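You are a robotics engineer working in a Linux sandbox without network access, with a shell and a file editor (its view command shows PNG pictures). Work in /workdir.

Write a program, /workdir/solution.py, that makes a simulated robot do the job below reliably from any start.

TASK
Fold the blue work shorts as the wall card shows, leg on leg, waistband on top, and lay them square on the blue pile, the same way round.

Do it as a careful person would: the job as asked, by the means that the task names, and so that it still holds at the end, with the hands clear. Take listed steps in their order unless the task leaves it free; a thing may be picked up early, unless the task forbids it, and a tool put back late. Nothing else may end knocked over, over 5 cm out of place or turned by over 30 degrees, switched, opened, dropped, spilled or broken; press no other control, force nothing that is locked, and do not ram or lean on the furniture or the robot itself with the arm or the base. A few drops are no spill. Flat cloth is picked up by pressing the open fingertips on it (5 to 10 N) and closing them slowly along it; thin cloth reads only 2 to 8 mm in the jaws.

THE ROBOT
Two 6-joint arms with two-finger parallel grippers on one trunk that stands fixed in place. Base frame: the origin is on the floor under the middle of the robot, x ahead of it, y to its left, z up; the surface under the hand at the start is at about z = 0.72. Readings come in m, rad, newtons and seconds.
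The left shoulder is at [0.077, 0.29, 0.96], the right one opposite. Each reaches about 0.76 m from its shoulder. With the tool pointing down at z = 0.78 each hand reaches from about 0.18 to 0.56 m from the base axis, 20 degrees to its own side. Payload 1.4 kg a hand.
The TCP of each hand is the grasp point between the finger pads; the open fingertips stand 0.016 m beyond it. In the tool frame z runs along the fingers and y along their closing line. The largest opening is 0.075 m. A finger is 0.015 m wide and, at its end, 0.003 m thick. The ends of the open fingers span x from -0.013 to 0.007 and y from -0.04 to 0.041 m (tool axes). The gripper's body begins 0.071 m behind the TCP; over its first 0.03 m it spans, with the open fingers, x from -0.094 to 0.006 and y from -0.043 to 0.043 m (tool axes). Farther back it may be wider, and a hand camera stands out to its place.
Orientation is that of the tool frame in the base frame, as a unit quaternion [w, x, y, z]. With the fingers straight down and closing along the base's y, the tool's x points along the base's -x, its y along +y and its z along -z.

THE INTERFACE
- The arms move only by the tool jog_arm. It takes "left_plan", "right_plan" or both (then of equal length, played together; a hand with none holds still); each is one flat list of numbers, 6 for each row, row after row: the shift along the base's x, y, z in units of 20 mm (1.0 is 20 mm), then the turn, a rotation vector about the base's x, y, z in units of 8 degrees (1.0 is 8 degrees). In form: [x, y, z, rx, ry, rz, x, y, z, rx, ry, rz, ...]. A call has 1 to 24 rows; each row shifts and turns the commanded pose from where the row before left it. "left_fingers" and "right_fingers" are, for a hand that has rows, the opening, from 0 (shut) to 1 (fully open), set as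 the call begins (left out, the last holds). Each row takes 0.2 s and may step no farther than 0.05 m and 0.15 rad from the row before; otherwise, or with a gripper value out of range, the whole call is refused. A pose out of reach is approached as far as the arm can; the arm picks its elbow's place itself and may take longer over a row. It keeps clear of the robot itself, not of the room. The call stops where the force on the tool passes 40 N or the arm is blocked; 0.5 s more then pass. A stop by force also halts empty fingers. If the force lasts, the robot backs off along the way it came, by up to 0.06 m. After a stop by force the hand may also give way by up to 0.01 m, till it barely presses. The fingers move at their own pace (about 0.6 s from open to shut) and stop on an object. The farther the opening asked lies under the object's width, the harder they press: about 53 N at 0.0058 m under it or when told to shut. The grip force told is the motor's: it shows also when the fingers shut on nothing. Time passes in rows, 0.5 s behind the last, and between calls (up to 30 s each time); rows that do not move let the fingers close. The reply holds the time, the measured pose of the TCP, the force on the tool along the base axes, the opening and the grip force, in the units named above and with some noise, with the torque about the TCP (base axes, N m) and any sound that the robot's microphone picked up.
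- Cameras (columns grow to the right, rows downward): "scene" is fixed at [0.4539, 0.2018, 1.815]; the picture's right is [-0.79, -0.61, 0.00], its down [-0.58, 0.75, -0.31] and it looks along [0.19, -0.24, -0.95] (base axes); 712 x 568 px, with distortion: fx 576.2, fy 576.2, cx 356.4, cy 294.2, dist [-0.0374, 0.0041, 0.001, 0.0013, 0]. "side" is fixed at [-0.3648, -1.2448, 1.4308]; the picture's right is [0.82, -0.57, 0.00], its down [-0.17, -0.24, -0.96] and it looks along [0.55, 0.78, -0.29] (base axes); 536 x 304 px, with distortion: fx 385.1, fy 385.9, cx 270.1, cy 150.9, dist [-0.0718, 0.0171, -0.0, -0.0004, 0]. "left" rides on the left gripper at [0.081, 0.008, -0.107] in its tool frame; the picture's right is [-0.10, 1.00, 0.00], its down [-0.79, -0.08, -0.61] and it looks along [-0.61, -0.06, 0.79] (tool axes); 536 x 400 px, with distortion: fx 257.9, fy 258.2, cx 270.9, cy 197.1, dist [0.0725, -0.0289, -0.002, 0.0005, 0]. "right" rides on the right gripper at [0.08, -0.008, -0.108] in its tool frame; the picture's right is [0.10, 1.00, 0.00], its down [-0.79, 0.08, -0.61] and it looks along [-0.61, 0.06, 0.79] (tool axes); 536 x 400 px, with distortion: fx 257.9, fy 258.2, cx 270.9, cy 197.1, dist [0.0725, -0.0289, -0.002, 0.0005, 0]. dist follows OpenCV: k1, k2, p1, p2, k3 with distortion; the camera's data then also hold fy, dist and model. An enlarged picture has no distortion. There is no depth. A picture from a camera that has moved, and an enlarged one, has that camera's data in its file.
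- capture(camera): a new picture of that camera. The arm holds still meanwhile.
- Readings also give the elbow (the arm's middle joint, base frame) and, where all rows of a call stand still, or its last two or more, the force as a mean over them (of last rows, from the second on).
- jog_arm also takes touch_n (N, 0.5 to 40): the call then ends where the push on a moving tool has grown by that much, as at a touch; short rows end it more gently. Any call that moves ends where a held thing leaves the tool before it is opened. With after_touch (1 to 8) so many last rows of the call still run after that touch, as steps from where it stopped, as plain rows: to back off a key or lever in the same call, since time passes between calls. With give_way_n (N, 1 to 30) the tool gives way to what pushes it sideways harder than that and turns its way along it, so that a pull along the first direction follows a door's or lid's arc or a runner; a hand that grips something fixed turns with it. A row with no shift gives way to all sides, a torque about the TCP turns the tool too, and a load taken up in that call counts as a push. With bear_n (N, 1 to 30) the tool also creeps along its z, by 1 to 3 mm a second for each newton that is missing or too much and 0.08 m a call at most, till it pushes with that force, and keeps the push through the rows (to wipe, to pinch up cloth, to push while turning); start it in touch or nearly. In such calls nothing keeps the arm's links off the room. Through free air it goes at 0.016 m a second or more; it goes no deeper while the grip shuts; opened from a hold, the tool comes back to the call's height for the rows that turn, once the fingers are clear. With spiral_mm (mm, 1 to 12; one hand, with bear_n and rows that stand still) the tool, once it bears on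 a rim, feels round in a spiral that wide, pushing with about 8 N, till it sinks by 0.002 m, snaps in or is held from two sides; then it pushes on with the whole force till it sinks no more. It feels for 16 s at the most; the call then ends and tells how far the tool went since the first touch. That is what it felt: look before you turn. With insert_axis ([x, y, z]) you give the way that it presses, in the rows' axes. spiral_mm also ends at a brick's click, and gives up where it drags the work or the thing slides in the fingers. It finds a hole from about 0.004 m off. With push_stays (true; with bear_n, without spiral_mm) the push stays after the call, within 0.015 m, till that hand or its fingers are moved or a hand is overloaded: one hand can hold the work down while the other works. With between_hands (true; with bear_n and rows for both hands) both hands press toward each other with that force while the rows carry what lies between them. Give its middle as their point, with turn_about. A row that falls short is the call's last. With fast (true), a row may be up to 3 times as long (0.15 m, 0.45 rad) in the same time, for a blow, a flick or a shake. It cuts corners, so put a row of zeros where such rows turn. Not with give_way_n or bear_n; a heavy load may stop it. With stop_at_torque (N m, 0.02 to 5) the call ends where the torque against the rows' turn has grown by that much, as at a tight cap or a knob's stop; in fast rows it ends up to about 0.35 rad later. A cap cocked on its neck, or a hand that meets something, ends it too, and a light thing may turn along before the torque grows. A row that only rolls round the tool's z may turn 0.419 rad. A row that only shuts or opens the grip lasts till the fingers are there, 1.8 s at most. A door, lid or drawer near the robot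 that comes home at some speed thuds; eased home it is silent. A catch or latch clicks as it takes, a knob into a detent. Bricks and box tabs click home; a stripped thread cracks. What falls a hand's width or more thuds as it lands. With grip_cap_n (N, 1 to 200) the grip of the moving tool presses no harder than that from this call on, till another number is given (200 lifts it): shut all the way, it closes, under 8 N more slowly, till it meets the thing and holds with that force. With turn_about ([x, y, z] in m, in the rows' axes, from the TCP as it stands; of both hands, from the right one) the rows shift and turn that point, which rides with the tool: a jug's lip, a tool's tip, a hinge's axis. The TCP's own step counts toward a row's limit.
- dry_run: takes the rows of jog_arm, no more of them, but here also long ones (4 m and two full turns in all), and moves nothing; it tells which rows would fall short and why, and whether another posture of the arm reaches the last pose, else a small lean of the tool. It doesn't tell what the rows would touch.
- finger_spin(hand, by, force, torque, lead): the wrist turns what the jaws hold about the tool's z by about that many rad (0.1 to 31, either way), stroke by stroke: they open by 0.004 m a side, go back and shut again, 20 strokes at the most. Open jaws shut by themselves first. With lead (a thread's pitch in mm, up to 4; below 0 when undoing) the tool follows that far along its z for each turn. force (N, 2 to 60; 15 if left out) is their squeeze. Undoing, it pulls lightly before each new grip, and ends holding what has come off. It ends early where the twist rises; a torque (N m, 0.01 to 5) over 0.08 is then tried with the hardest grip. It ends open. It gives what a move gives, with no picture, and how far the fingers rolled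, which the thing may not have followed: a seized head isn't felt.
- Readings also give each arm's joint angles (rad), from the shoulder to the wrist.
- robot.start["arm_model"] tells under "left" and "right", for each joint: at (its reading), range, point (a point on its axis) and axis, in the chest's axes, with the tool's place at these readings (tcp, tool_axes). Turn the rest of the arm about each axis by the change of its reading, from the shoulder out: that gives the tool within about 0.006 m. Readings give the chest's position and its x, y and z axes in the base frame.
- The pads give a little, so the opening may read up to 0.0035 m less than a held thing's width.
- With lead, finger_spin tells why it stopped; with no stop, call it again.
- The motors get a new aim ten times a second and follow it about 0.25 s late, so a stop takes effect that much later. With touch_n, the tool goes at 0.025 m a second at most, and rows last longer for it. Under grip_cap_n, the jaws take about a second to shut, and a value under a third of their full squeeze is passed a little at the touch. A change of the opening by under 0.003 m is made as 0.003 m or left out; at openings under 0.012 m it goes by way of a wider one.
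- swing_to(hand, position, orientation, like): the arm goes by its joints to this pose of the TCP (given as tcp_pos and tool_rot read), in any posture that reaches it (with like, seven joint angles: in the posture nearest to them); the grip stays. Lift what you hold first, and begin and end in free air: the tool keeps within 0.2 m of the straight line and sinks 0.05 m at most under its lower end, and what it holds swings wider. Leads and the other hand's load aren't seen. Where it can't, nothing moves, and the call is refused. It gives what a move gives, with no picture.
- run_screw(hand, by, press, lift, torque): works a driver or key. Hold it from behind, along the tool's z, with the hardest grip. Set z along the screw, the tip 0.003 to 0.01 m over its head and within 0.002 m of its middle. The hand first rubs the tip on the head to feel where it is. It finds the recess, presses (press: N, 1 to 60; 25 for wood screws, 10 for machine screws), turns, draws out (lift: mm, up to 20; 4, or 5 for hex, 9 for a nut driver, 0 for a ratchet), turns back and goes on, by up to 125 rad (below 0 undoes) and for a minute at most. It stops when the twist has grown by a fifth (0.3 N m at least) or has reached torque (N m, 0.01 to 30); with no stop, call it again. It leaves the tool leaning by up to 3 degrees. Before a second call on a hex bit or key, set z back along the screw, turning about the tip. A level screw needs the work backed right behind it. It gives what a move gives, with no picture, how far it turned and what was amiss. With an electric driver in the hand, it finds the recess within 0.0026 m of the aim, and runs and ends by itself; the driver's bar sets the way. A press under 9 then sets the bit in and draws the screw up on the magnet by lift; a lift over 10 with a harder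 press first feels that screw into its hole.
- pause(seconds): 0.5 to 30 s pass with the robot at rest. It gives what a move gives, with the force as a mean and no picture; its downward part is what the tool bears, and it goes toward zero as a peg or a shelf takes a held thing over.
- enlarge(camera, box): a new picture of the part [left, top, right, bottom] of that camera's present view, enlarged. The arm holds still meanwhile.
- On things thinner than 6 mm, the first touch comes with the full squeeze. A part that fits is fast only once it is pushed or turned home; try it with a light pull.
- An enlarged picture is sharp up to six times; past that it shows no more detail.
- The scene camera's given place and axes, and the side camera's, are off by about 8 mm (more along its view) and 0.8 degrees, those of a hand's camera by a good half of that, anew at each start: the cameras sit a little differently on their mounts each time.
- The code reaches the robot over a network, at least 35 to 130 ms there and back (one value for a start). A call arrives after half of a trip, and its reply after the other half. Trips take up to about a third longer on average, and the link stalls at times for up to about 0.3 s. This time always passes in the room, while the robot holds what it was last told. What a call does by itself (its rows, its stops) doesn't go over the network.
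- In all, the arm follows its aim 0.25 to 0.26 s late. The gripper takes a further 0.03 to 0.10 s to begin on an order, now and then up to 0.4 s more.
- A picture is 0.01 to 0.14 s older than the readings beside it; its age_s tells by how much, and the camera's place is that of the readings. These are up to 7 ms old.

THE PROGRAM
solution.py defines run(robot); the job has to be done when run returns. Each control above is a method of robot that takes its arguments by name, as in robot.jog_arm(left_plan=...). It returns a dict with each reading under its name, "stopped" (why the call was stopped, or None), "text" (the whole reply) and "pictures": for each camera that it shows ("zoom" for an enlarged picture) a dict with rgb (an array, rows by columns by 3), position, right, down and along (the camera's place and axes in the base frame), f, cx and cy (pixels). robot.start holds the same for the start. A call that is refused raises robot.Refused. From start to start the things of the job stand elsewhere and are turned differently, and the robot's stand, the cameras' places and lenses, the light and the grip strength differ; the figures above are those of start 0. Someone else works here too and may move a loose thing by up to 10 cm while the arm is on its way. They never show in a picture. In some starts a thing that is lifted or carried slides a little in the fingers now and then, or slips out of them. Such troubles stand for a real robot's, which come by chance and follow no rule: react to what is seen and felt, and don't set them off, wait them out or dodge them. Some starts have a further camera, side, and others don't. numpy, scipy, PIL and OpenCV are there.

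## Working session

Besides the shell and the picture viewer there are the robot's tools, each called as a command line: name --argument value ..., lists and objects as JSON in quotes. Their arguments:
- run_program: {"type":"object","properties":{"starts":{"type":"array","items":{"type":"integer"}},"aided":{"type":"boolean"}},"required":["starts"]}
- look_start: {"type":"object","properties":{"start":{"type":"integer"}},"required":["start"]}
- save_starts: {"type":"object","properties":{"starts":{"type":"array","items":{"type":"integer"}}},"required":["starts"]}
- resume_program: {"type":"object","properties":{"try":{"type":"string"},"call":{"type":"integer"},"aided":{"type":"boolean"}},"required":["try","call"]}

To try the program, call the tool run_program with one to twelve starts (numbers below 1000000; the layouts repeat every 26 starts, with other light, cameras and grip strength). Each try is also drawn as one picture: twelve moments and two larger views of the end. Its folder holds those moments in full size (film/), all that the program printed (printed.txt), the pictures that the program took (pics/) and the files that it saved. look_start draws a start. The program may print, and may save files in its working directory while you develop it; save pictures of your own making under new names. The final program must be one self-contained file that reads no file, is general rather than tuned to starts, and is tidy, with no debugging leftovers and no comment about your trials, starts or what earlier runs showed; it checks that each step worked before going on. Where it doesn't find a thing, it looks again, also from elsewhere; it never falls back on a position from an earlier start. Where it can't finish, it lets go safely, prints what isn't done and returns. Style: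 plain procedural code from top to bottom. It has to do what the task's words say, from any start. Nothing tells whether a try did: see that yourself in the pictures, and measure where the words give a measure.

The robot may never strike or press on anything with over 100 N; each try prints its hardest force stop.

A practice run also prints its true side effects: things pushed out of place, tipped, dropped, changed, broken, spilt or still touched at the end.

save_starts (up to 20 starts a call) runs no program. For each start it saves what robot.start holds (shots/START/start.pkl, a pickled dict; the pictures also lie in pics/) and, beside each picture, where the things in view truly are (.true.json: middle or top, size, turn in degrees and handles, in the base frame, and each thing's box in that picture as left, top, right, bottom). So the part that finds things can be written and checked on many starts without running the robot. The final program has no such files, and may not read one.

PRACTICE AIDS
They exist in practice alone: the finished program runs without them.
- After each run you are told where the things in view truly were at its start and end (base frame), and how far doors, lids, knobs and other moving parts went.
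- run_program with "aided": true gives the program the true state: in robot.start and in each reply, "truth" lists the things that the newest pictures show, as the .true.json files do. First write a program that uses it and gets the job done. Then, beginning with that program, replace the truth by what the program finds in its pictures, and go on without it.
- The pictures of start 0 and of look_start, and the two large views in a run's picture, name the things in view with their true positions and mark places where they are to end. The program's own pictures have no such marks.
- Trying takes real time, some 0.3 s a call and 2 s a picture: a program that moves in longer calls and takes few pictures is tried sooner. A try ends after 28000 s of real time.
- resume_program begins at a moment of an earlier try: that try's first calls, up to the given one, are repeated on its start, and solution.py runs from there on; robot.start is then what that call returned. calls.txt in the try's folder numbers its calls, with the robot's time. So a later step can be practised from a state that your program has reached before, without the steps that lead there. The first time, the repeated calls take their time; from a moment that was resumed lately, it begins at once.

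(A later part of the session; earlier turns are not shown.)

View /workdir/out/card.png

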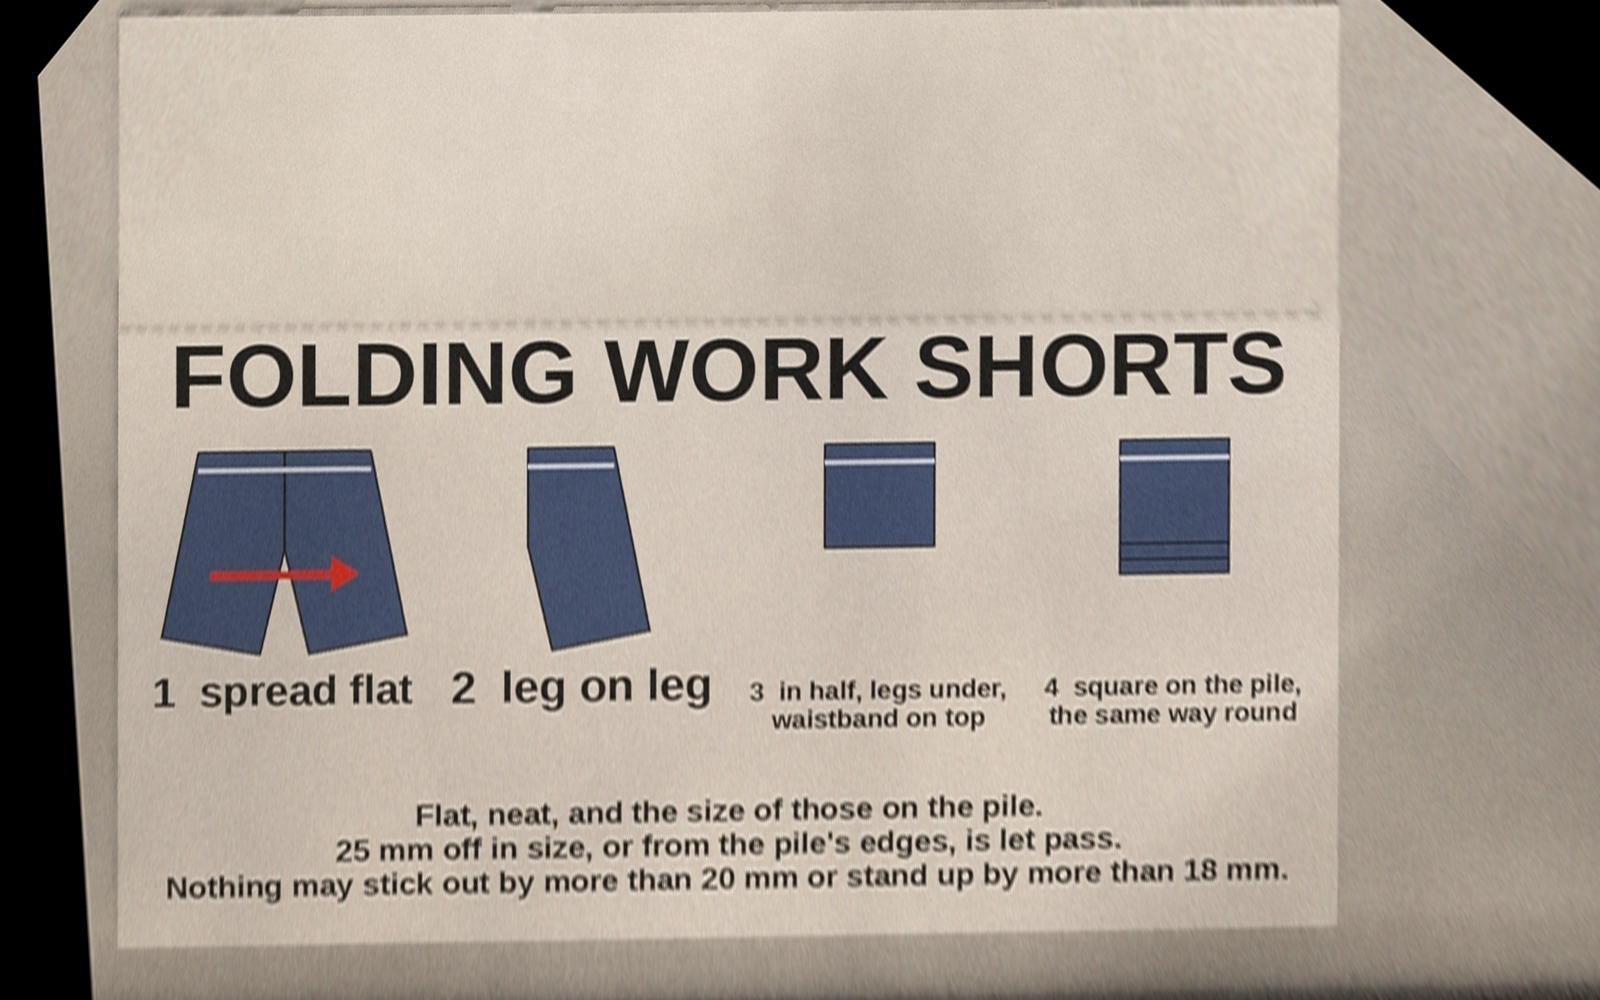

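View /workdir/out/sheet_scene.png

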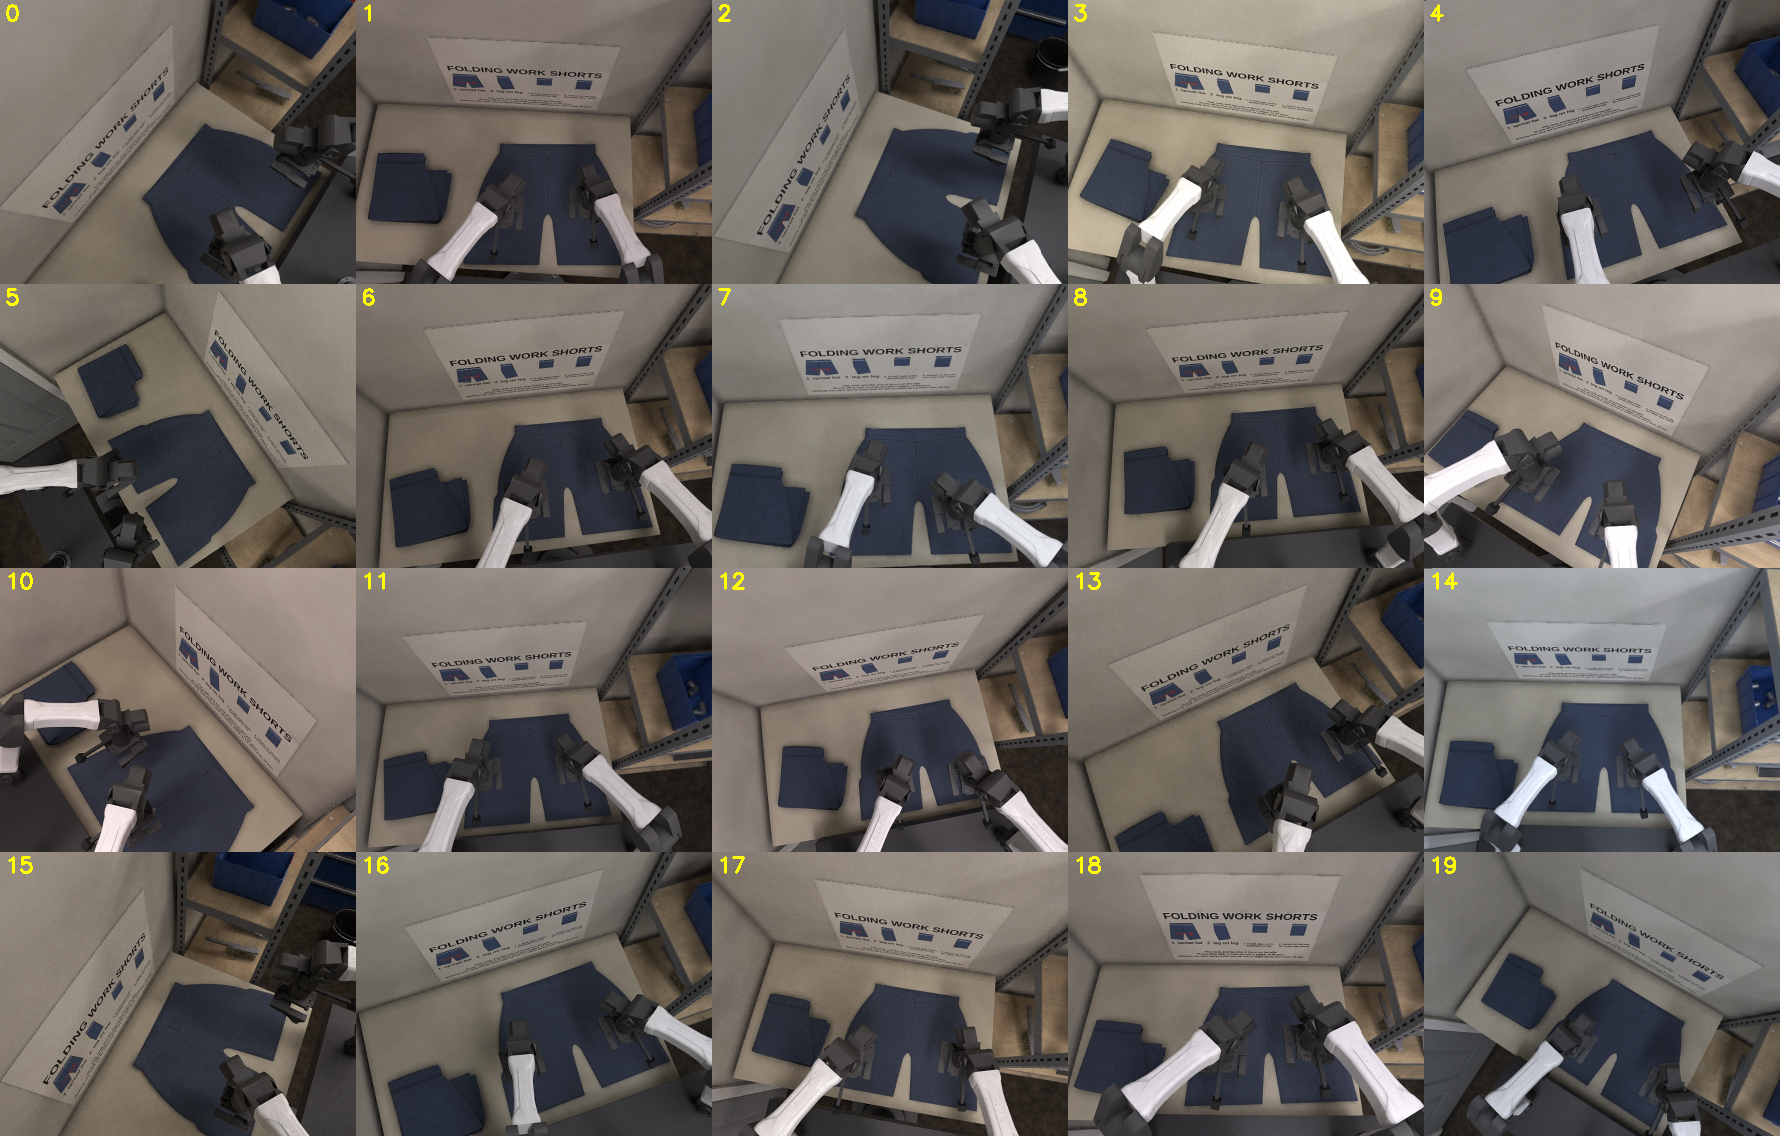

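View /workdir/out/sheet_left.png

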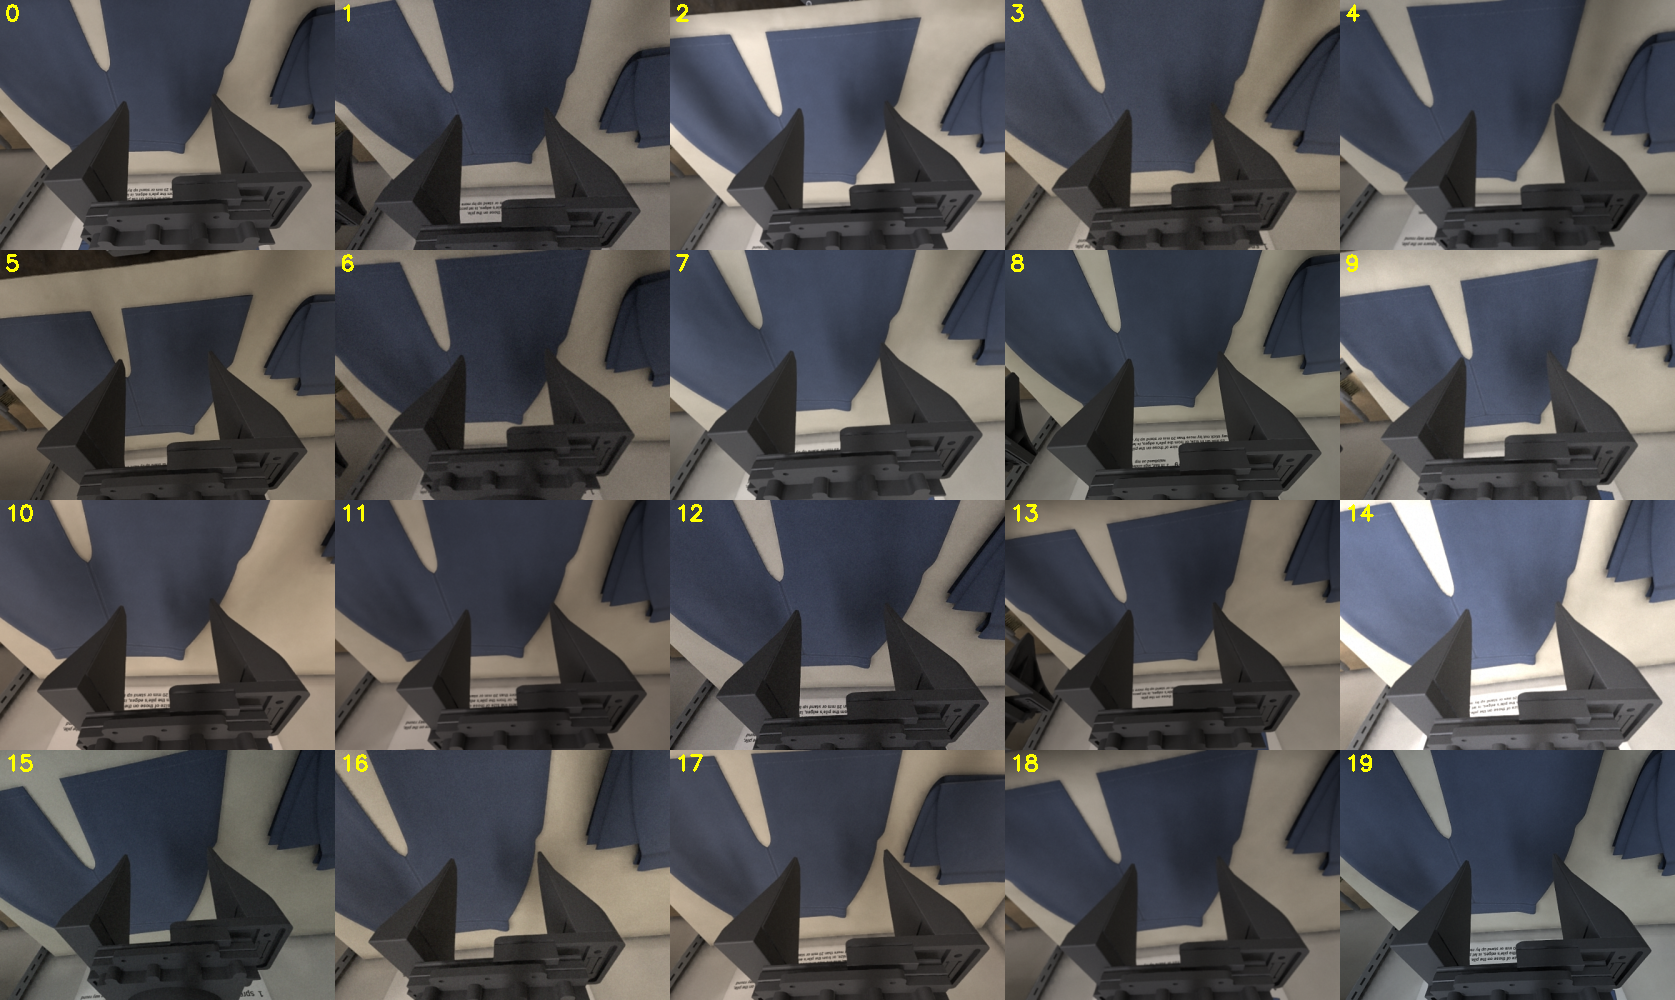

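```bash
cd /workdir; python3 - <<'EOF'
import json,glob,numpy as np
for i in range(20):
    th={}
    for f in glob.glob(f'shots/{i}/pics/*.true.json'):
        for t in json.load(open(f))['things']:
            th[(t['name'],tuple(t['centre']) if 'centre' in t else None)]=t
    for k,t in th.items():
        if 'shorts' in k[0]:
            if 'own_corners' in t:
                c=np.array(t['own_corners']); d=c[3]-c[2]
                print(i,'shorts',t['centre'],'yaw %.1f'%np.degrees(np.arctan2(-d[0],d[1])),[x[:2] for x in t['own_corners']])
            else: print(i,'   ',{a:b for a,b in t.items() if a!='box'})
EOF
cat > solution.py <<'EOF'
import numpy as np, pickle
def run(robot):
    r = robot.enlarge(camera='scene', box=[80, 300, 280, 490])
    r = robot.enlarge(camera='scene', box=[260, 220, 660, 540])
    r = robot.enlarge(camera='left', box=[400, 30, 536, 230])
    r = robot.capture(camera='side')
EOF
```

```text
0 shorts [0.415, -0.03, 0.723] yaw -1.5 [[0.185, 0.293], [0.169, -0.341], [0.651, -0.234], [0.661, 0.158]]
1 shorts [0.457, -0.032, 0.723] yaw 2.9 [[0.203, 0.272], [0.236, -0.361], [0.708, -0.218], [0.688, 0.174]]
2 shorts [0.459, -0.123, 0.723] yaw 0.1 [[0.221, 0.194], [0.222, -0.441], [0.701, -0.321], [0.7, 0.072]]
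3 shorts [0.477, 0.014, 0.723] yaw 2.6 [[0.225, 0.32], [0.254, -0.314], [0.727, -0.173], [0.709, 0.219]]
3     {'name': 'folded blue work shorts', 'centre': [0.489, 0.534, 0.744], 'size': [0.317, 0.278, 0.016], 'yaw': -99.0, 'tilt': 0, 'foot_top_z': [0.736, 0.752]}
4 shorts [0.503, 0.071, 0.723] yaw -0.4 [[0.268, 0.39], [0.262, -0.244], [0.743, -0.13], [0.746, 0.263]]
4     {'name': 'folded blue work shorts', 'centre': [0.471, 0.628, 0.744], 'size': [0.317, 0.278, 0.016], 'yaw': -86.0, 'tilt': 0, 'foot_top_z': [0.736, 0.752]}
4     {'name': 'folded blue work shorts', 'centre': [0.452, 0.627, 0.728], 'size': [0.317, 0.278, 0.016], 'yaw': -89.0, 'tilt': 0, 'foot_top_z': [0.717, 0.738]}
5 shorts [0.548, 0.026, 0.723] yaw -0.7 [[0.315, 0.346], [0.306, -0.288], [0.787, -0.176], [0.792, 0.217]]
6 shorts [0.464, -0.032, 0.723] yaw -1.2 [[0.233, 0.29], [0.22, -0.344], [0.701, -0.235], [0.709, 0.157]]
7 shorts [0.461, 0.01, 0.723] yaw -1.2 [[0.231, 0.332], [0.216, -0.302], [0.698, -0.194], [0.706, 0.199]]
8 shorts [0.447, -0.024, 0.723] yaw -0.1 [[0.211, 0.294], [0.208, -0.34], [0.688, -0.223], [0.689, 0.169]]
9 shorts [0.496, 0.024, 0.723] yaw 1.2 [[0.252, 0.336], [0.264, -0.298], [0.741, -0.17], [0.733, 0.223]]
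10 shorts [0.441, -0.037, 0.723] yaw -2.0 [[0.216, 0.289], [0.191, -0.345], [0.675, -0.245], [0.689, 0.148]]
11 shorts [0.421, 0.045, 0.723] yaw -0.0 [[0.183, 0.362], [0.183, -0.272], [0.662, -0.154], [0.662, 0.239]]
11     {'name': 'folded blue work shorts', 'centre': [0.394, 0.563, 0.744], 'size': [0.317, 0.278, 0.016], 'yaw': -82.0, 'tilt': 0, 'foot_top_z': [0.736, 0.752]}
11     {'name': 'folded blue work shorts', 'centre': [0.376, 0.564, 0.728], 'size': [0.317, 0.278, 0.016], 'yaw': -84.0, 'tilt': 0, 'foot_top_z': [0.717, 0.738]}
12 shorts [0.421, -0.055, 0.723] yaw -0.0 [[0.183, 0.262], [0.183, -0.372], [0.662, -0.254], [0.662, 0.139]]
12     {'name': 'folded blue work shorts', 'centre': [0.412, 0.443, 0.744], 'size': [0.317, 0.278, 0.016], 'yaw': -100.0, 'tilt': 0, 'foot_top_z': [0.736, 0.752]}
12     {'name': 'folded blue work shorts', 'centre': [0.397, 0.454, 0.728], 'size': [0.317, 0.278, 0.016], 'yaw': -103.0, 'tilt': 0, 'foot_top_z': [0.717, 0.738]}
13 shorts [0.462, -0.086, 0.723] yaw 1.8 [[0.215, 0.224], [0.234, -0.41], [0.709, -0.277], [0.697, 0.115]]
14 shorts [0.455, -0.021, 0.723] yaw 0.6 [[0.215, 0.294], [0.22, -0.34], [0.698, -0.217], [0.694, 0.175]]
15 shorts [0.507, -0.14, 0.723] yaw 2.0 [[0.258, 0.168], [0.28, -0.465], [0.755, -0.33], [0.741, 0.062]]
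15     {'name': 'folded blue work shorts', 'centre': [0.392, 0.414, 0.744], 'size': [0.317, 0.278, 0.016], 'yaw': -89.0, 'tilt': 0, 'foot_top_z': [0.736, 0.752]}
15     {'name': 'folded blue work shorts', 'centre': [0.372, 0.411, 0.728], 'size': [0.317, 0.278, 0.016], 'yaw': -92.0, 'tilt': 0, 'foot_top_z': [0.717, 0.738]}
16 shorts [0.455, 0.017, 0.723] yaw 1.9 [[0.207, 0.326], [0.228, -0.308], [0.703, -0.173], [0.69, 0.219]]
16     {'name': 'folded blue work shorts', 'centre': [0.36, 0.553, 0.744], 'size': [0.317, 0.278, 0.016], 'yaw': -87.0, 'tilt': 0, 'foot_top_z': [0.736, 0.752]}
16     {'name': 'folded blue work shorts', 'centre': [0.341, 0.552, 0.728], 'size': [0.317, 0.278, 0.016], 'yaw': -90.0, 'tilt': 0, 'foot_top_z': [0.717, 0.738]}
17 shorts [0.471, -0.055, 0.723] yaw -0.0 [[0.233, 0.262], [0.233, -0.372], [0.712, -0.254], [0.712, 0.139]]
17     {'name': 'folded blue work shorts', 'centre': [0.441, 0.457, 0.744], 'size': [0.317, 0.278, 0.016], 'yaw': -91.0, 'tilt': 0, 'foot_top_z': [0.736, 0.752]}
18 shorts [0.441, -0.081, 0.723] yaw 2.0 [[0.192, 0.227], [0.214, -0.406], [0.689, -0.271], [0.675, 0.121]]
19 shorts [0.434, 0.077, 0.723] yaw -1.0 [[0.202, 0.398], [0.191, -0.236], [0.672, -0.126], [0.679, 0.267]]
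19     {'name': 'folded blue work shorts', 'centre': [0.406, 0.598, 0.744], 'size': [0.317, 0.278, 0.016], 'yaw': -85.0, 'tilt': 0, 'foot_top_z': [0.736, 0.752]}
19     {'name': 'folded blue work shorts', 'centre': [0.387, 0.597, 0.728], 'size': [0.317, 0.278, 0.016], 'yaw': -87.0, 'tilt': 0, 'foot_top_z': [0.717, 0.738]}
```

run_program --starts '[8]' --aided true

```text
start 8: the program ran to its end; ended at 0 s after 4 calls; force stops 0; side effects: none; picture: runs/003_start8/film.png
truly, at the start (base frame, m): blue work shorts middle [0.447, -0.024, 0.723], its own corners (two of the hem, then the upper outer ends) [[0.211, 0.294, 0.726], [0.208, -0.34, 0.726], [0.688, -0.223, 0.727], [0.689, 0.169, 0.731]], the middle of its top edge [0.689, -0.025, 0.722], 100% lying open
truly, at the end (base frame, m): blue work shorts middle [0.447, -0.024, 0.723], its own corners (two of the hem, then the upper outer ends) [[0.211, 0.294, 0.726], [0.208, -0.34, 0.726], [0.688, -0.223, 0.727], [0.689, 0.169, 0.731]], the middle of its top edge [0.689, -0.025, 0.722], 100% lying open
```

View /workdir/runs/003_start8/pics/001_zoom.png

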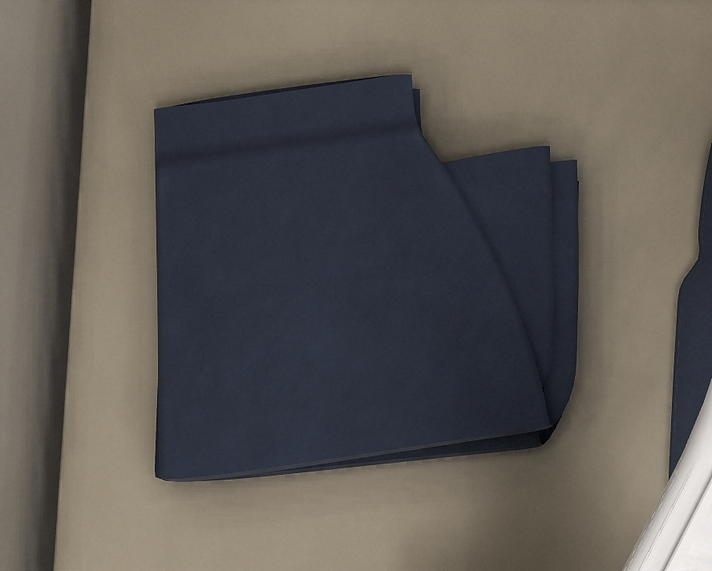

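View /workdir/runs/003_start8/pics/002_zoom.png

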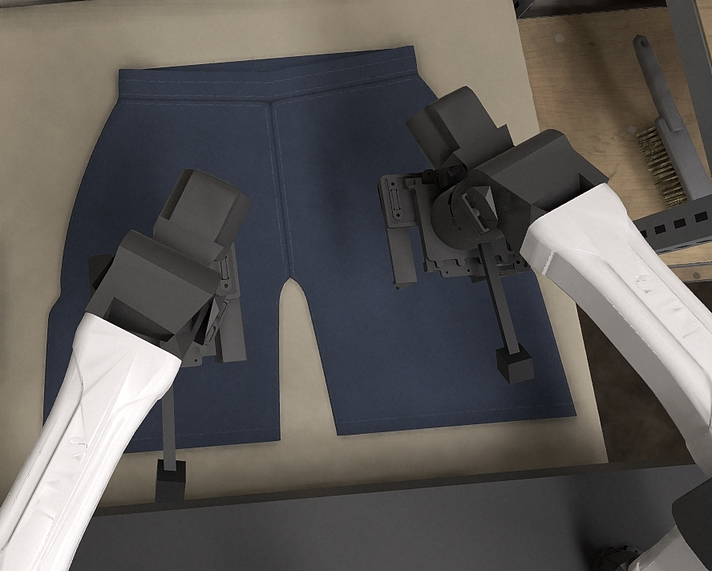

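View /workdir/runs/003_start8/pics/003_zoom.png

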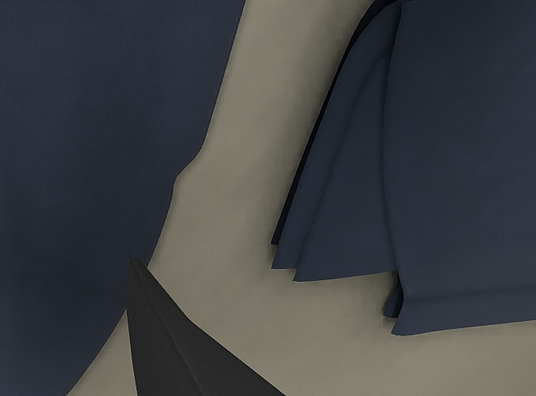

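```bash
cd /workdir; cat > dev/kin.py <<'EOF'
import numpy as np, pickle
from scipy.spatial.transform import Rotation as Rot
S=pickle.load(open('/workdir/shots/0/start.pkl','rb'))
AM=S['arm_model']; CH=np.array([0,0,0.96])
J=[0,1,3,4,5,6]
def rod(a,t):
    K=np.array([[0,-a[2],a[1]],[a[2],0,-a[0]],[-a[1],a[0],0]])
    return np.eye(3)+np.sin(t)*K+(1-np.cos(t))*K@K
def fk(h,q,full=False):
    m=AM[h]; R=np.eye(3); t=np.zeros(3); pts=[];ax=[]
    for k,j in enumerate(J):
        a=np.array(m['axis'][j]);a=a/np.linalg.norm(a); p=np.array(m['point'][j])
        pts.append(R@p+t+CH); ax.append(R@a)
        Rj=rod(a,q[k]-m['at'][j])
        t=t+R@(p-Rj@p); R=R@Rj
    P=R@np.array(m['tcp'])+t+CH; T=R@np.array(m['tool_axes']).T
    return (P,T,np.array(pts),np.array(ax)) if full else (P,T)
def ik(h,P,T,q0=None,it=60):
    m=AM[h]; lo,hi=np.array(m['range'])[J].T
    q=np.array(m['at'])[J] if q0 is None else np.array(q0)
    for i in range(it):
        p,R,pts,ax=fk(h,q,True)
        e=np.r_[P-p,0.2*Rot.from_matrix(T@R.T).as_rotvec()]
        if np.linalg.norm(e)<2e-4: break
        Jm=np.vstack([np.cross(ax,p-pts).T,0.2*ax.T])
        dq=Jm.T@np.linalg.solve(Jm@Jm.T+1e-4*np.eye(6),e)
        dq*=min(1,0.4/np.abs(dq).max())
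        q=np.clip(q+dq,lo,hi)
    return q,np.linalg.norm(e)
DOWN=np.diag([-1.,1,-1])
def ori(yaw,tilt=0,tdir=0):
    a=np.array([np.sin(np.radians(tdir)),-np.cos(np.radians(tdir)),0])
    return rod(a,np.radians(tilt))@rod([0,0,1],np.radians(yaw))@DOWN
if __name__=='__main__':
    for z in (0.738,0.85,0.95,1.05,1.15):
      for tilt in (0,15,30,45,60):
        for yaw in (0,90,110):
            ok=[];q=None
            for r in np.arange(0.0,0.8,0.01):
                q,e=ik('left',np.array([0.06+r,0.3,z]),ori(yaw,tilt,0),q if ok else None)
                if e<1e-3: ok.append(r)
            print(z,tilt,yaw,(round(min(ok),2),round(max(ok),2)) if ok else None,end=' | ')
        print()
EOF
python3 dev/kin.py; python3 - <<'EOF'
import cv2
im=cv2.imread('/workdir/runs/003_start8/pics/004_side.png')
cv2.imwrite('/workdir/out/a.png',cv2.resize(im,None,fx=2.5,fy=2.5,interpolation=cv2.INTER_CUBIC))
import pickle
for i in range(20):
    s=pickle.load(open(f'/workdir/shots/{i}/start.pkl','rb'))
    print(i,s['pictures']['side']['position'],s['pictures']['side']['along'])
EOF
```

```text
0.738 0 0 (np.float64(0.06), np.float64(0.49)) | 0.738 0 90 (np.float64(0.1), np.float64(0.53)) | 0.738 0 110 (np.float64(0.11), np.float64(0.55)) | 
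0.738 15 0 (np.float64(0.13), np.float64(0.55)) | 0.738 15 90 (np.float64(0.16), np.float64(0.59)) | 0.738 15 110 (np.float64(0.18), np.float64(0.61)) | 
0.738 30 0 (np.float64(0.19), np.float64(0.61)) | 0.738 30 90 (np.float64(0.02), np.float64(0.65)) | 0.738 30 110 (np.float64(0.03), np.float64(0.66)) | 
0.738 45 0 (np.float64(0.25), np.float64(0.67)) | 0.738 45 90 (np.float64(0.05), np.float64(0.7)) | 0.738 45 110 (np.float64(0.07), np.float64(0.71)) | 
0.738 60 0 (np.float64(0.34), np.float64(0.71)) | 0.738 60 90 (np.float64(0.08), np.float64(0.73)) | 0.738 60 110 (np.float64(0.09), np.float64(0.73)) | 
0.85 0 0 (np.float64(0.0), np.float64(0.47)) | 0.85 0 90 (np.float64(0.0), np.float64(0.51)) | 0.85 0 110 (np.float64(0.0), np.float64(0.53)) | 
0.85 15 0 (np.float64(0.01), np.float64(0.53)) | 0.85 15 90 (np.float64(0.01), np.float64(0.58)) | 0.85 15 110 (np.float64(0.01), np.float64(0.59)) | 
0.85 30 0 (np.float64(0.07), np.float64(0.6)) | 0.85 30 90 (np.float64(0.02), np.float64(0.64)) | 0.85 30 110 (np.float64(0.03), np.float64(0.66)) | 
0.85 45 0 (np.float64(0.14), np.float64(0.66)) | 0.85 45 90 (np.float64(0.05), np.float64(0.7)) | 0.85 45 110 (np.float64(0.07), np.float64(0.71)) | 
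0.85 60 0 (np.float64(0.28), np.float64(0.72)) | 0.85 60 90 (np.float64(0.08), np.float64(0.74)) | 0.85 60 110 (np.float64(0.09), np.float64(0.75)) | 
0.95 0 0 (np.float64(0.03), np.float64(0.41)) | 0.95 0 90 (np.float64(0.06), np.float64(0.45)) | 0.95 0 110 (np.float64(0.08), np.float64(0.47)) | 
0.95 15 0 (np.float64(0.03), np.float64(0.5)) | 0.95 15 90 (np.float64(0.07), np.float64(0.54)) | 0.95 15 110 (np.float64(0.08), np.float64(0.56)) | 
0.95 30 0 (np.float64(0.04), np.float64(0.57)) | 0.95 30 90 (np.float64(0.09), np.float64(0.61)) | 0.95 30 110 (np.float64(0.1), np.float64(0.63)) | 
0.95 45 0 (np.float64(0.07), np.float64(0.64)) | 0.95 45 90 (np.float64(0.12), np.float64(0.68)) | 0.95 45 110 (np.float64(0.13), np.float64(0.69)) | 
0.95 60 0 (np.float64(0.16), np.float64(0.7)) | 0.95 60 90 (np.float64(0.14), np.float64(0.73)) | 0.95 60 110 (np.float64(0.15), np.float64(0.74)) | 
1.05 0 0 None | 1.05 0 90 None | 1.05 0 110 None | 
1.05 15 0 (np.float64(0.12), np.float64(0.41)) | 1.05 15 90 (np.float64(0.15), np.float64(0.46)) | 1.05 15 110 (np.float64(0.16), np.float64(0.48)) | 
1.05 30 0 (np.float64(0.08), np.float64(0.5)) | 1.05 30 90 (np.float64(0.12), np.float64(0.56)) | 1.05 30 110 (np.float64(0.13), np.float64(0.57)) | 
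1.05 45 0 (np.float64(0.05), np.float64(0.58)) | 1.05 45 90 (np.float64(0.14), np.float64(0.63)) | 1.05 45 110 (np.float64(0.15), np.float64(0.65)) | 
1.05 60 0 (np.float64(0.04), np.float64(0.66)) | 1.05 60 90 (np.float64(0.15), np.float64(0.69)) | 1.05 60 110 (np.float64(0.16), np.float64(0.71)) | 
1.15 0 0 None | 1.15 0 90 None | 1.15 0 110 None | 
1.15 15 0 None | 1.15 15 90 None | 1.15 15 110 None | 
1.15 30 0 (np.float64(0.21), np.float64(0.36)) | 1.15 30 90 (np.float64(0.21), np.float64(0.45)) | 1.15 30 110 (np.float64(0.21), np.float64(0.48)) | 
1.15 45 0 (np.float64(0.11), np.float64(0.49)) | 1.15 45 90 (np.float64(0.16), np.float64(0.55)) | 1.15 45 110 (np.float64(0.17), np.float64(0.58)) | 
1.15 60 0 (np.float64(0.05), np.float64(0.58)) | 1.15 60 90 (np.float64(0.16), np.float64(0.64)) | 1.15 60 110 (np.float64(0.17), np.float64(0.65)) | 
0 [-0.3648 -1.2448  1.4308] [ 0.5477  0.7837 -0.2929]
1 [-0.4573 -1.1613  1.3469] [ 0.6377  0.7295 -0.2473]
2 [ 0.0059 -0.7121  1.0768] [ 0.6305  0.7565 -0.1737]
3 [ 0.3821 -0.6993  1.2764] [ 0.21    0.905  -0.3699]
4 [ 0.1441 -0.9867  1.2636] [ 0.3369  0.9064 -0.255 ]
5 [-0.0221 -0.898   1.2508] [ 0.538   0.8044 -0.2519]
6 [ 0.3535 -0.7589  1.206 ] [ 0.241   0.9213 -0.3051]
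7 [ 0.1928 -0.5984  1.2883] [ 0.4344  0.8087 -0.3965]
8 [-0.2869 -0.8056  1.3292] [ 0.6623  0.6783 -0.3183]
9 [ 0.129  -0.6618  1.1202] [ 0.4826  0.8505 -0.2093]
10 [-0.0629 -0.5827  1.111 ] [ 0.7261  0.654  -0.2121]
11 [-0.1174 -0.8762  1.3573] [ 0.5227  0.7877 -0.3261]
12 [ 0.2544 -0.7652  1.2267] [ 0.3049  0.8952 -0.325 ]
13 [-0.7759 -1.6605  1.3416] [ 0.6139  0.7674 -0.1848]
14 [-0.1987 -0.883   1.2718] [ 0.5956  0.7577 -0.2667]
15 [ 0.0105 -0.7094  1.1538] [ 0.6251  0.739  -0.2512]
16 [-0.4528 -1.0954  1.4899] [ 0.6082  0.7244 -0.3245]
17 [ 0.0632 -0.6864  1.1803] [ 0.5677  0.7753 -0.2769]
18 [ 0.1523 -0.7602  1.1198] [ 0.4153  0.8833 -0.2177]
19 [ 0.0902 -0.6165  1.1608] [ 0.524   0.8128 -0.2543]
```

View /workdir/out/a.png

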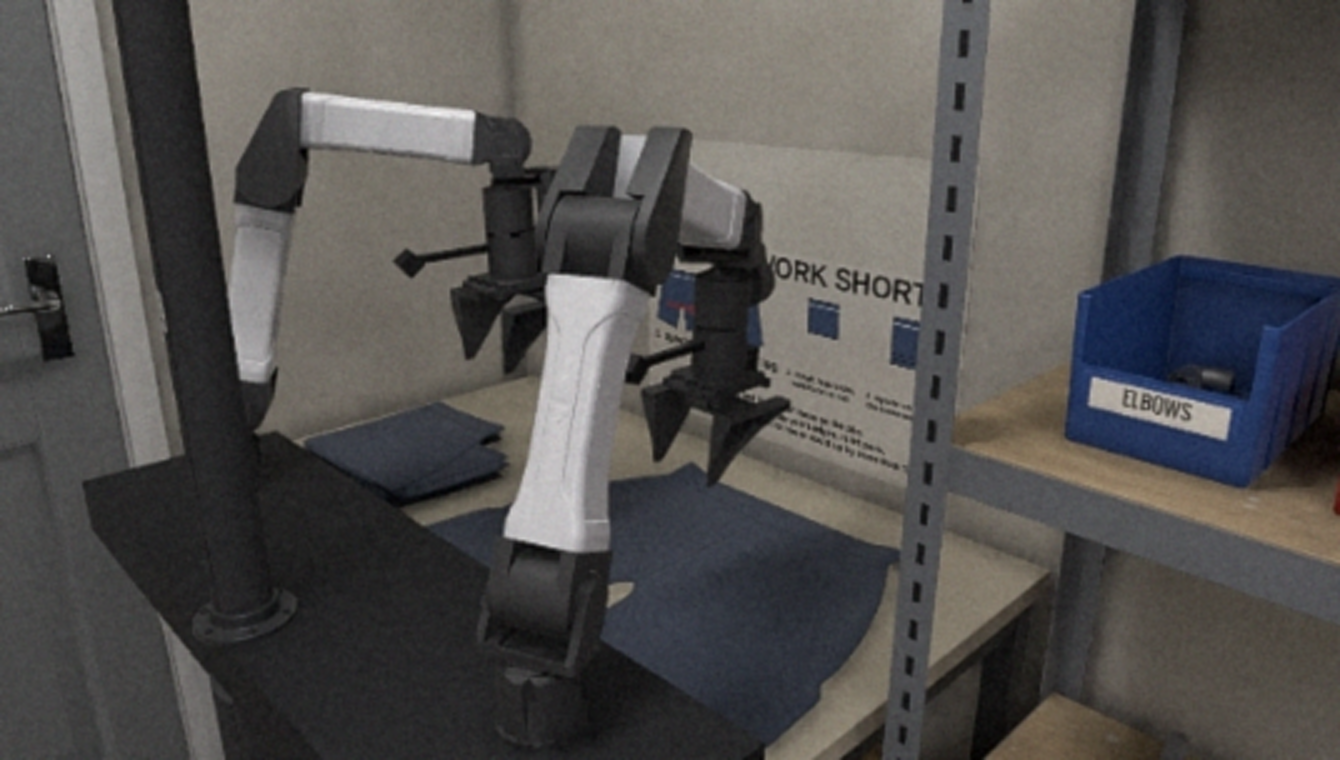

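```bash
cd /workdir; cat > dev/vis.py <<'EOF'
import numpy as np, cv2, json, pickle
def load(p):
    c=json.load(open(p+'.json')); c['rgb']=cv2.imread(p+'.png')[:,:,::-1].copy(); return c
def proj(c,P):
    P=np.asarray(P,float)-np.array(c['position'])
    d=P@np.array(c['along']); x=P@np.array(c['right'])/d; y=P@np.array(c['down'])/d
    r2=x*x+y*y
    if 'dist' in c:
        k1,k2,p1,p2,k3=c['dist']; g=1+k1*r2+k2*r2*r2+k3*r2**3
        x,y=x*g+2*p1*x*y+p2*(r2+2*x*x), y*g+p1*(r2+2*y*y)+2*p2*x*y
    u=c['f']*x+c['cx']; v=c.get('fy',c['f'])*y+c['cy']
    bad=(d<=0.01)|(r2>2.2)
    return np.where(bad,-1e3,u),np.where(bad,-1e3,v)
def ortho(c,z=0.722,x=(0.0,0.95),y=(-0.6,0.9),res=0.002,grid=True,gain=1.4):
    xs=np.arange(x[1],x[0],-res); ys=np.arange(y[1],y[0],-res)
    X,Y=np.meshgrid(xs,ys,indexing='ij')
    u,v=proj(c,np.stack([X,Y,np.full_like(X,z)],-1))
    o=cv2.remap(np.ascontiguousarray(c['rgb'][:,:,::-1]),u.astype('f4'),v.astype('f4'),cv2.INTER_LINEAR)
    o=np.clip(o*gain,0,255).astype('u1')
    if grid:
        for gx in np.arange(np.ceil(x[0]*10)/10,x[1],0.1):
            for gy in np.arange(np.ceil(y[0]*10)/10,y[1],0.1):
                cv2.circle(o,(int(round((y[1]-gy)/res)),int(round((x[1]-gx)/res))),1,(0,255,255) if abs(gy)>1e-6 and abs(gx-0.5)>1e-6 else (0,0,255),-1)
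    return o
EOF
python3 - <<'EOF'
import sys; sys.path.insert(0,'/workdir/dev')
from vis import *
ims=[]
for i in (1,4,5,8,12,14,15,17,19):
    s=pickle.load(open(f'/workdir/shots/{i}/start.pkl','rb'))
    o=ortho(s['pictures']['scene'],res=0.0028,x=(0,1.0),y=(-0.7,0.95)); cv2.putText(o,str(i),(5,20),0,0.7,(0,255,255),2); ims.append(o)
cv2.imwrite('/workdir/out/a.png',np.vstack([np.hstack(ims[j*3:j*3+3]) for j in range(3)]))
EOF
```

```text
(no output)
```

View /workdir/out/a.png

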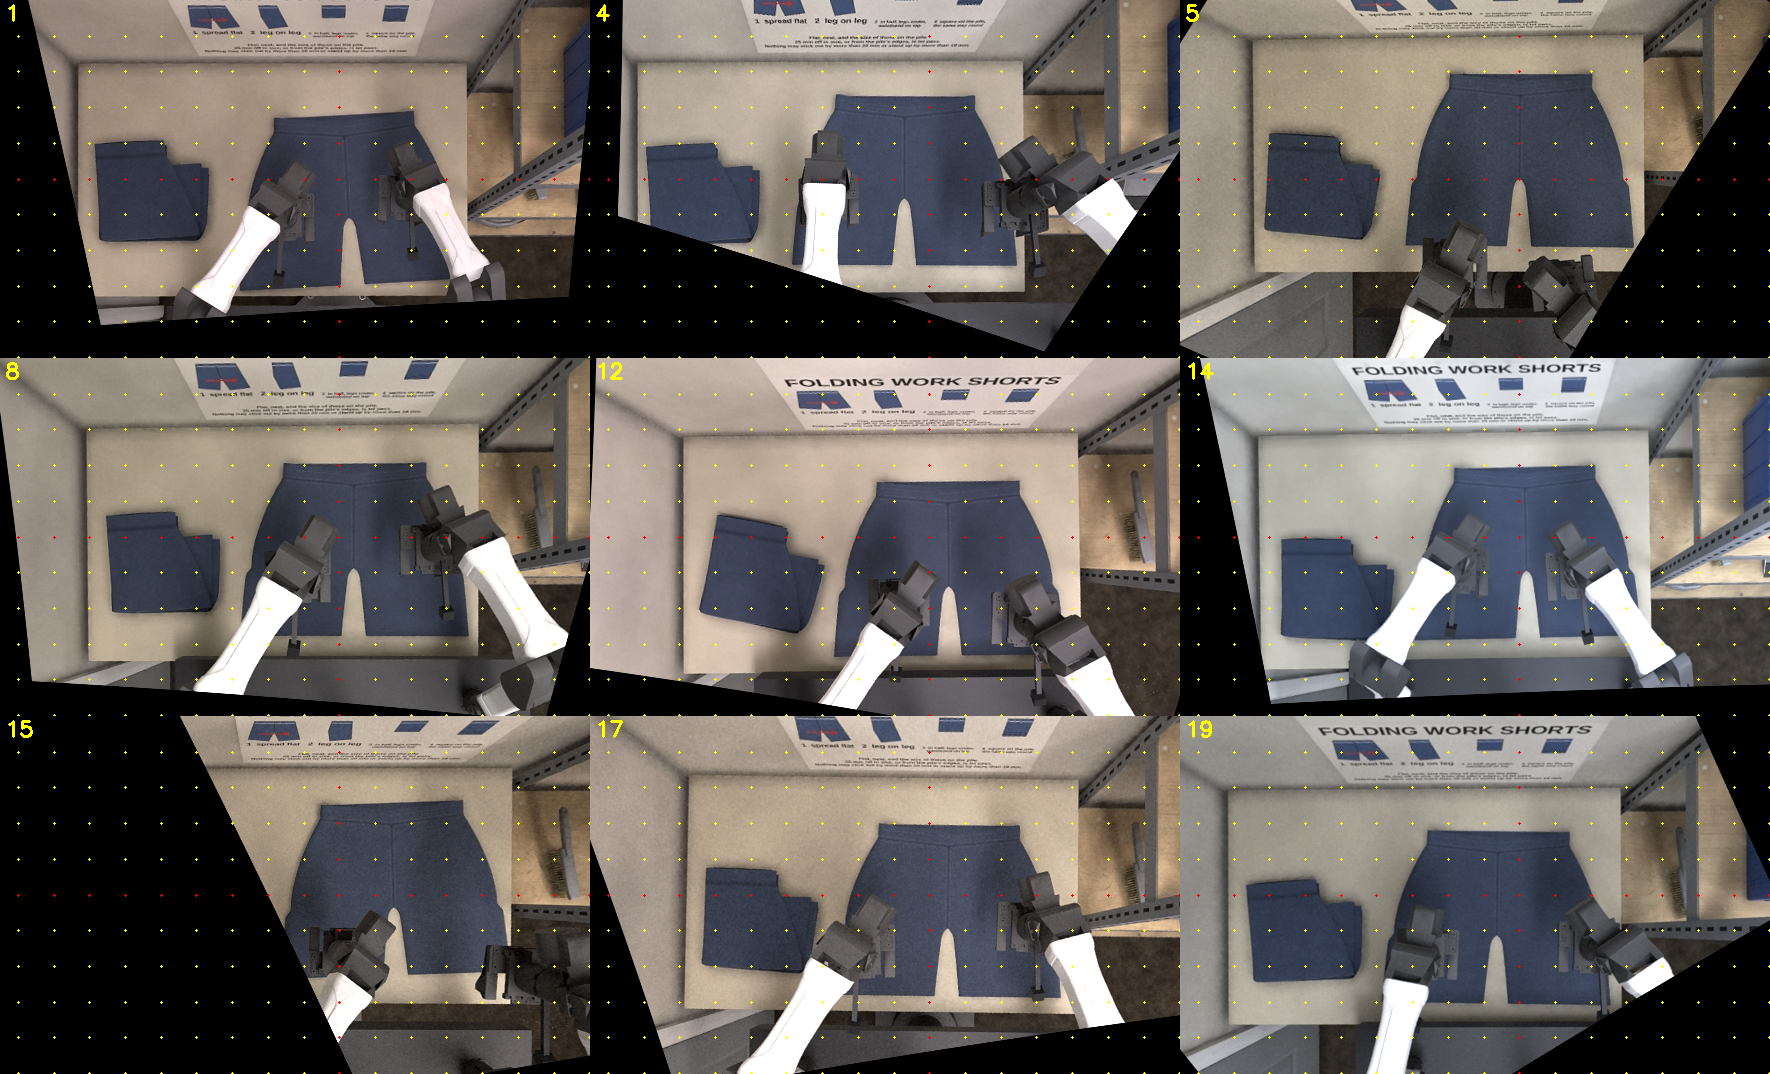

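```bash
cd /workdir; cat > dev/lib0.py <<'EOF'
import numpy as np, cv2, time
from scipy.spatial.transform import Rotation as Rot
np.set_printoptions(precision=4, suppress=True, linewidth=200)
DOWN = np.diag([-1., 1, -1])
G = {}
def rv(v): return Rot.from_rotvec(v).as_matrix()
def ori(yaw, tilt=0, tdir=0):
    a = np.array([np.sin(np.radians(tdir)), -np.cos(np.radians(tdir)), 0])
    return rv(a*np.radians(tilt)) @ rv([0, 0, np.radians(yaw)]) @ DOWN
def meas(h, r=None):
    r = r or G['r']; w, x, y, z = r[h+'_tool_rot']
    return np.array(r[h+'_tcp_pos']), Rot.from_quat([x, y, z, w]).as_matrix()
def init(robot):
    G['robot'] = robot; G['r'] = robot.start
    G['cmd'] = {h: meas(h) for h in ('left', 'right')}
def show(tag, hs):
    r = G['r']
    for h in hs:
        p, R = meas(h); c, C = G['cmd'][h]
        print(f"{tag:12s} t={r['t']:.1f} {h} p={p} err={(p-c)*1000} rot={np.degrees(Rot.from_matrix(R@C.T).as_rotvec()).round(1)} F={r[h+'_wrist_force']} w={r[h+'_width']} g={r[h+'_grasp_force']} stop={r['stopped']} pics={list(r.get('pictures',{}))}")
def path(paths, fingers={}, tag='', **kw):
    n = len(next(iter(paths.values())))
    for a in range(0, n, 24):
        args = dict(kw)
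        for h, ps in paths.items():
            rows = []; p0, R0 = G['cmd'][h]
            for p, R in ps[a:a+24]:
                rows += list((p-p0)/0.02) + list(np.degrees(Rot.from_matrix(R@R0.T).as_rotvec())/8)
                p0, R0 = p, R
            args[h+'_plan'] = [float(x) for x in rows]; G['cmd'][h] = (np.array(p0), R0)
            if h in fingers: args[h+'_fingers'] = fingers[h]
        G['r'] = G['robot'].jog_arm(**args)
        show(tag, paths)
        if G['r']['stopped']: break
    return G['r']
def go(goals, step=0.04, fingers={}, tag='', n=1, **kw):
    for h, (p, R) in goals.items():
        p0, R0 = G['cmd'][h]
        n = max(n, int(np.ceil(np.linalg.norm(np.array(p)-p0)/step)), int(np.ceil(Rot.from_matrix(R@R0.T).magnitude()/0.14)))
    paths = {}
    for h, (p, R) in goals.items():
        p0, R0 = G['cmd'][h]; w = Rot.from_matrix(R@R0.T).as_rotvec()
        paths[h] = [(p0+(np.array(p)-p0)*k/n, rv(w*k/n)@R0) for k in range(1, n+1)]
    return path(paths, fingers, tag, **kw)
def rel(h, d, **kw):
    p, R = G['cmd'][h]
    return go({h: (p+np.array(d), R)}, **kw)
def snap(*cams):
    for c in cams: G['robot'].capture(camera=c)
EOF
cat > dev/e1.py <<'EOF'
def run(robot):
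    init(robot)
    r = rel('left', [0,0,0], tag='zero'); print(r['text'])
    r = rel('left', [0,0,0], tag='zero')
    r = rel('left', [0,0,0], tag='zero')
    go({'right': ([0.22,-0.36,1.0], ori(0))}, tag='park')
    go({'left': ([0.42,0.235,0.79], ori(0))}, tag='above')
    rel('left', [0,0,0], tag='zero', n=3)
    r = rel('left', [0,0,-0.08], tag='touch', touch_n=5, step=0.01); print(r['text'])
    G['cmd']['left'] = (meas('left')[0], G['cmd']['left'][1])
    r = rel('left', [0,0,0], tag='zero', n=2)
    r = rel('left', [0,0,0], tag='bear', n=5, bear_n=7); print(r['text'])
    snap('left')
    r = rel('left', [0,0,0], tag='close', n=10, bear_n=7, fingers={'left':0}, grip_cap_n=50); print(r['text'])
    snap('left')
    rel('left', [0,-0.02,0.08], tag='lift', step=0.02)
    snap('left','scene')
    robot.enlarge(camera='side', box=[100,100,400,300])
    rel('left', [0,-0.15,0.12], tag='lift', step=0.02)
    snap('left','scene')
    robot.enlarge(camera='side', box=[100,100,400,300])
    rel('left', [0,-0.2,-0.03], tag='lift', step=0.02)
    snap('left','scene')
    robot.enlarge(camera='side', box=[100,100,400,300])
    go({'left': ([0.42,-0.26,0.77], ori(0,35,-60))}, tag='over', step=0.02)
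    snap('left','scene')
    rel('left', [0,0,0], tag='open', n=4, fingers={'left':1})
    rel('left', [0,0.03,0.1], tag='up')
    go({'left': ([0.25,0.4,1.0], ori(0))}, tag='park')
    snap('scene')
    robot.enlarge(camera='side', box=[100,100,400,300])
EOF
cat dev/lib0.py dev/e1.py > solution.py
```

```text
(no output)
```

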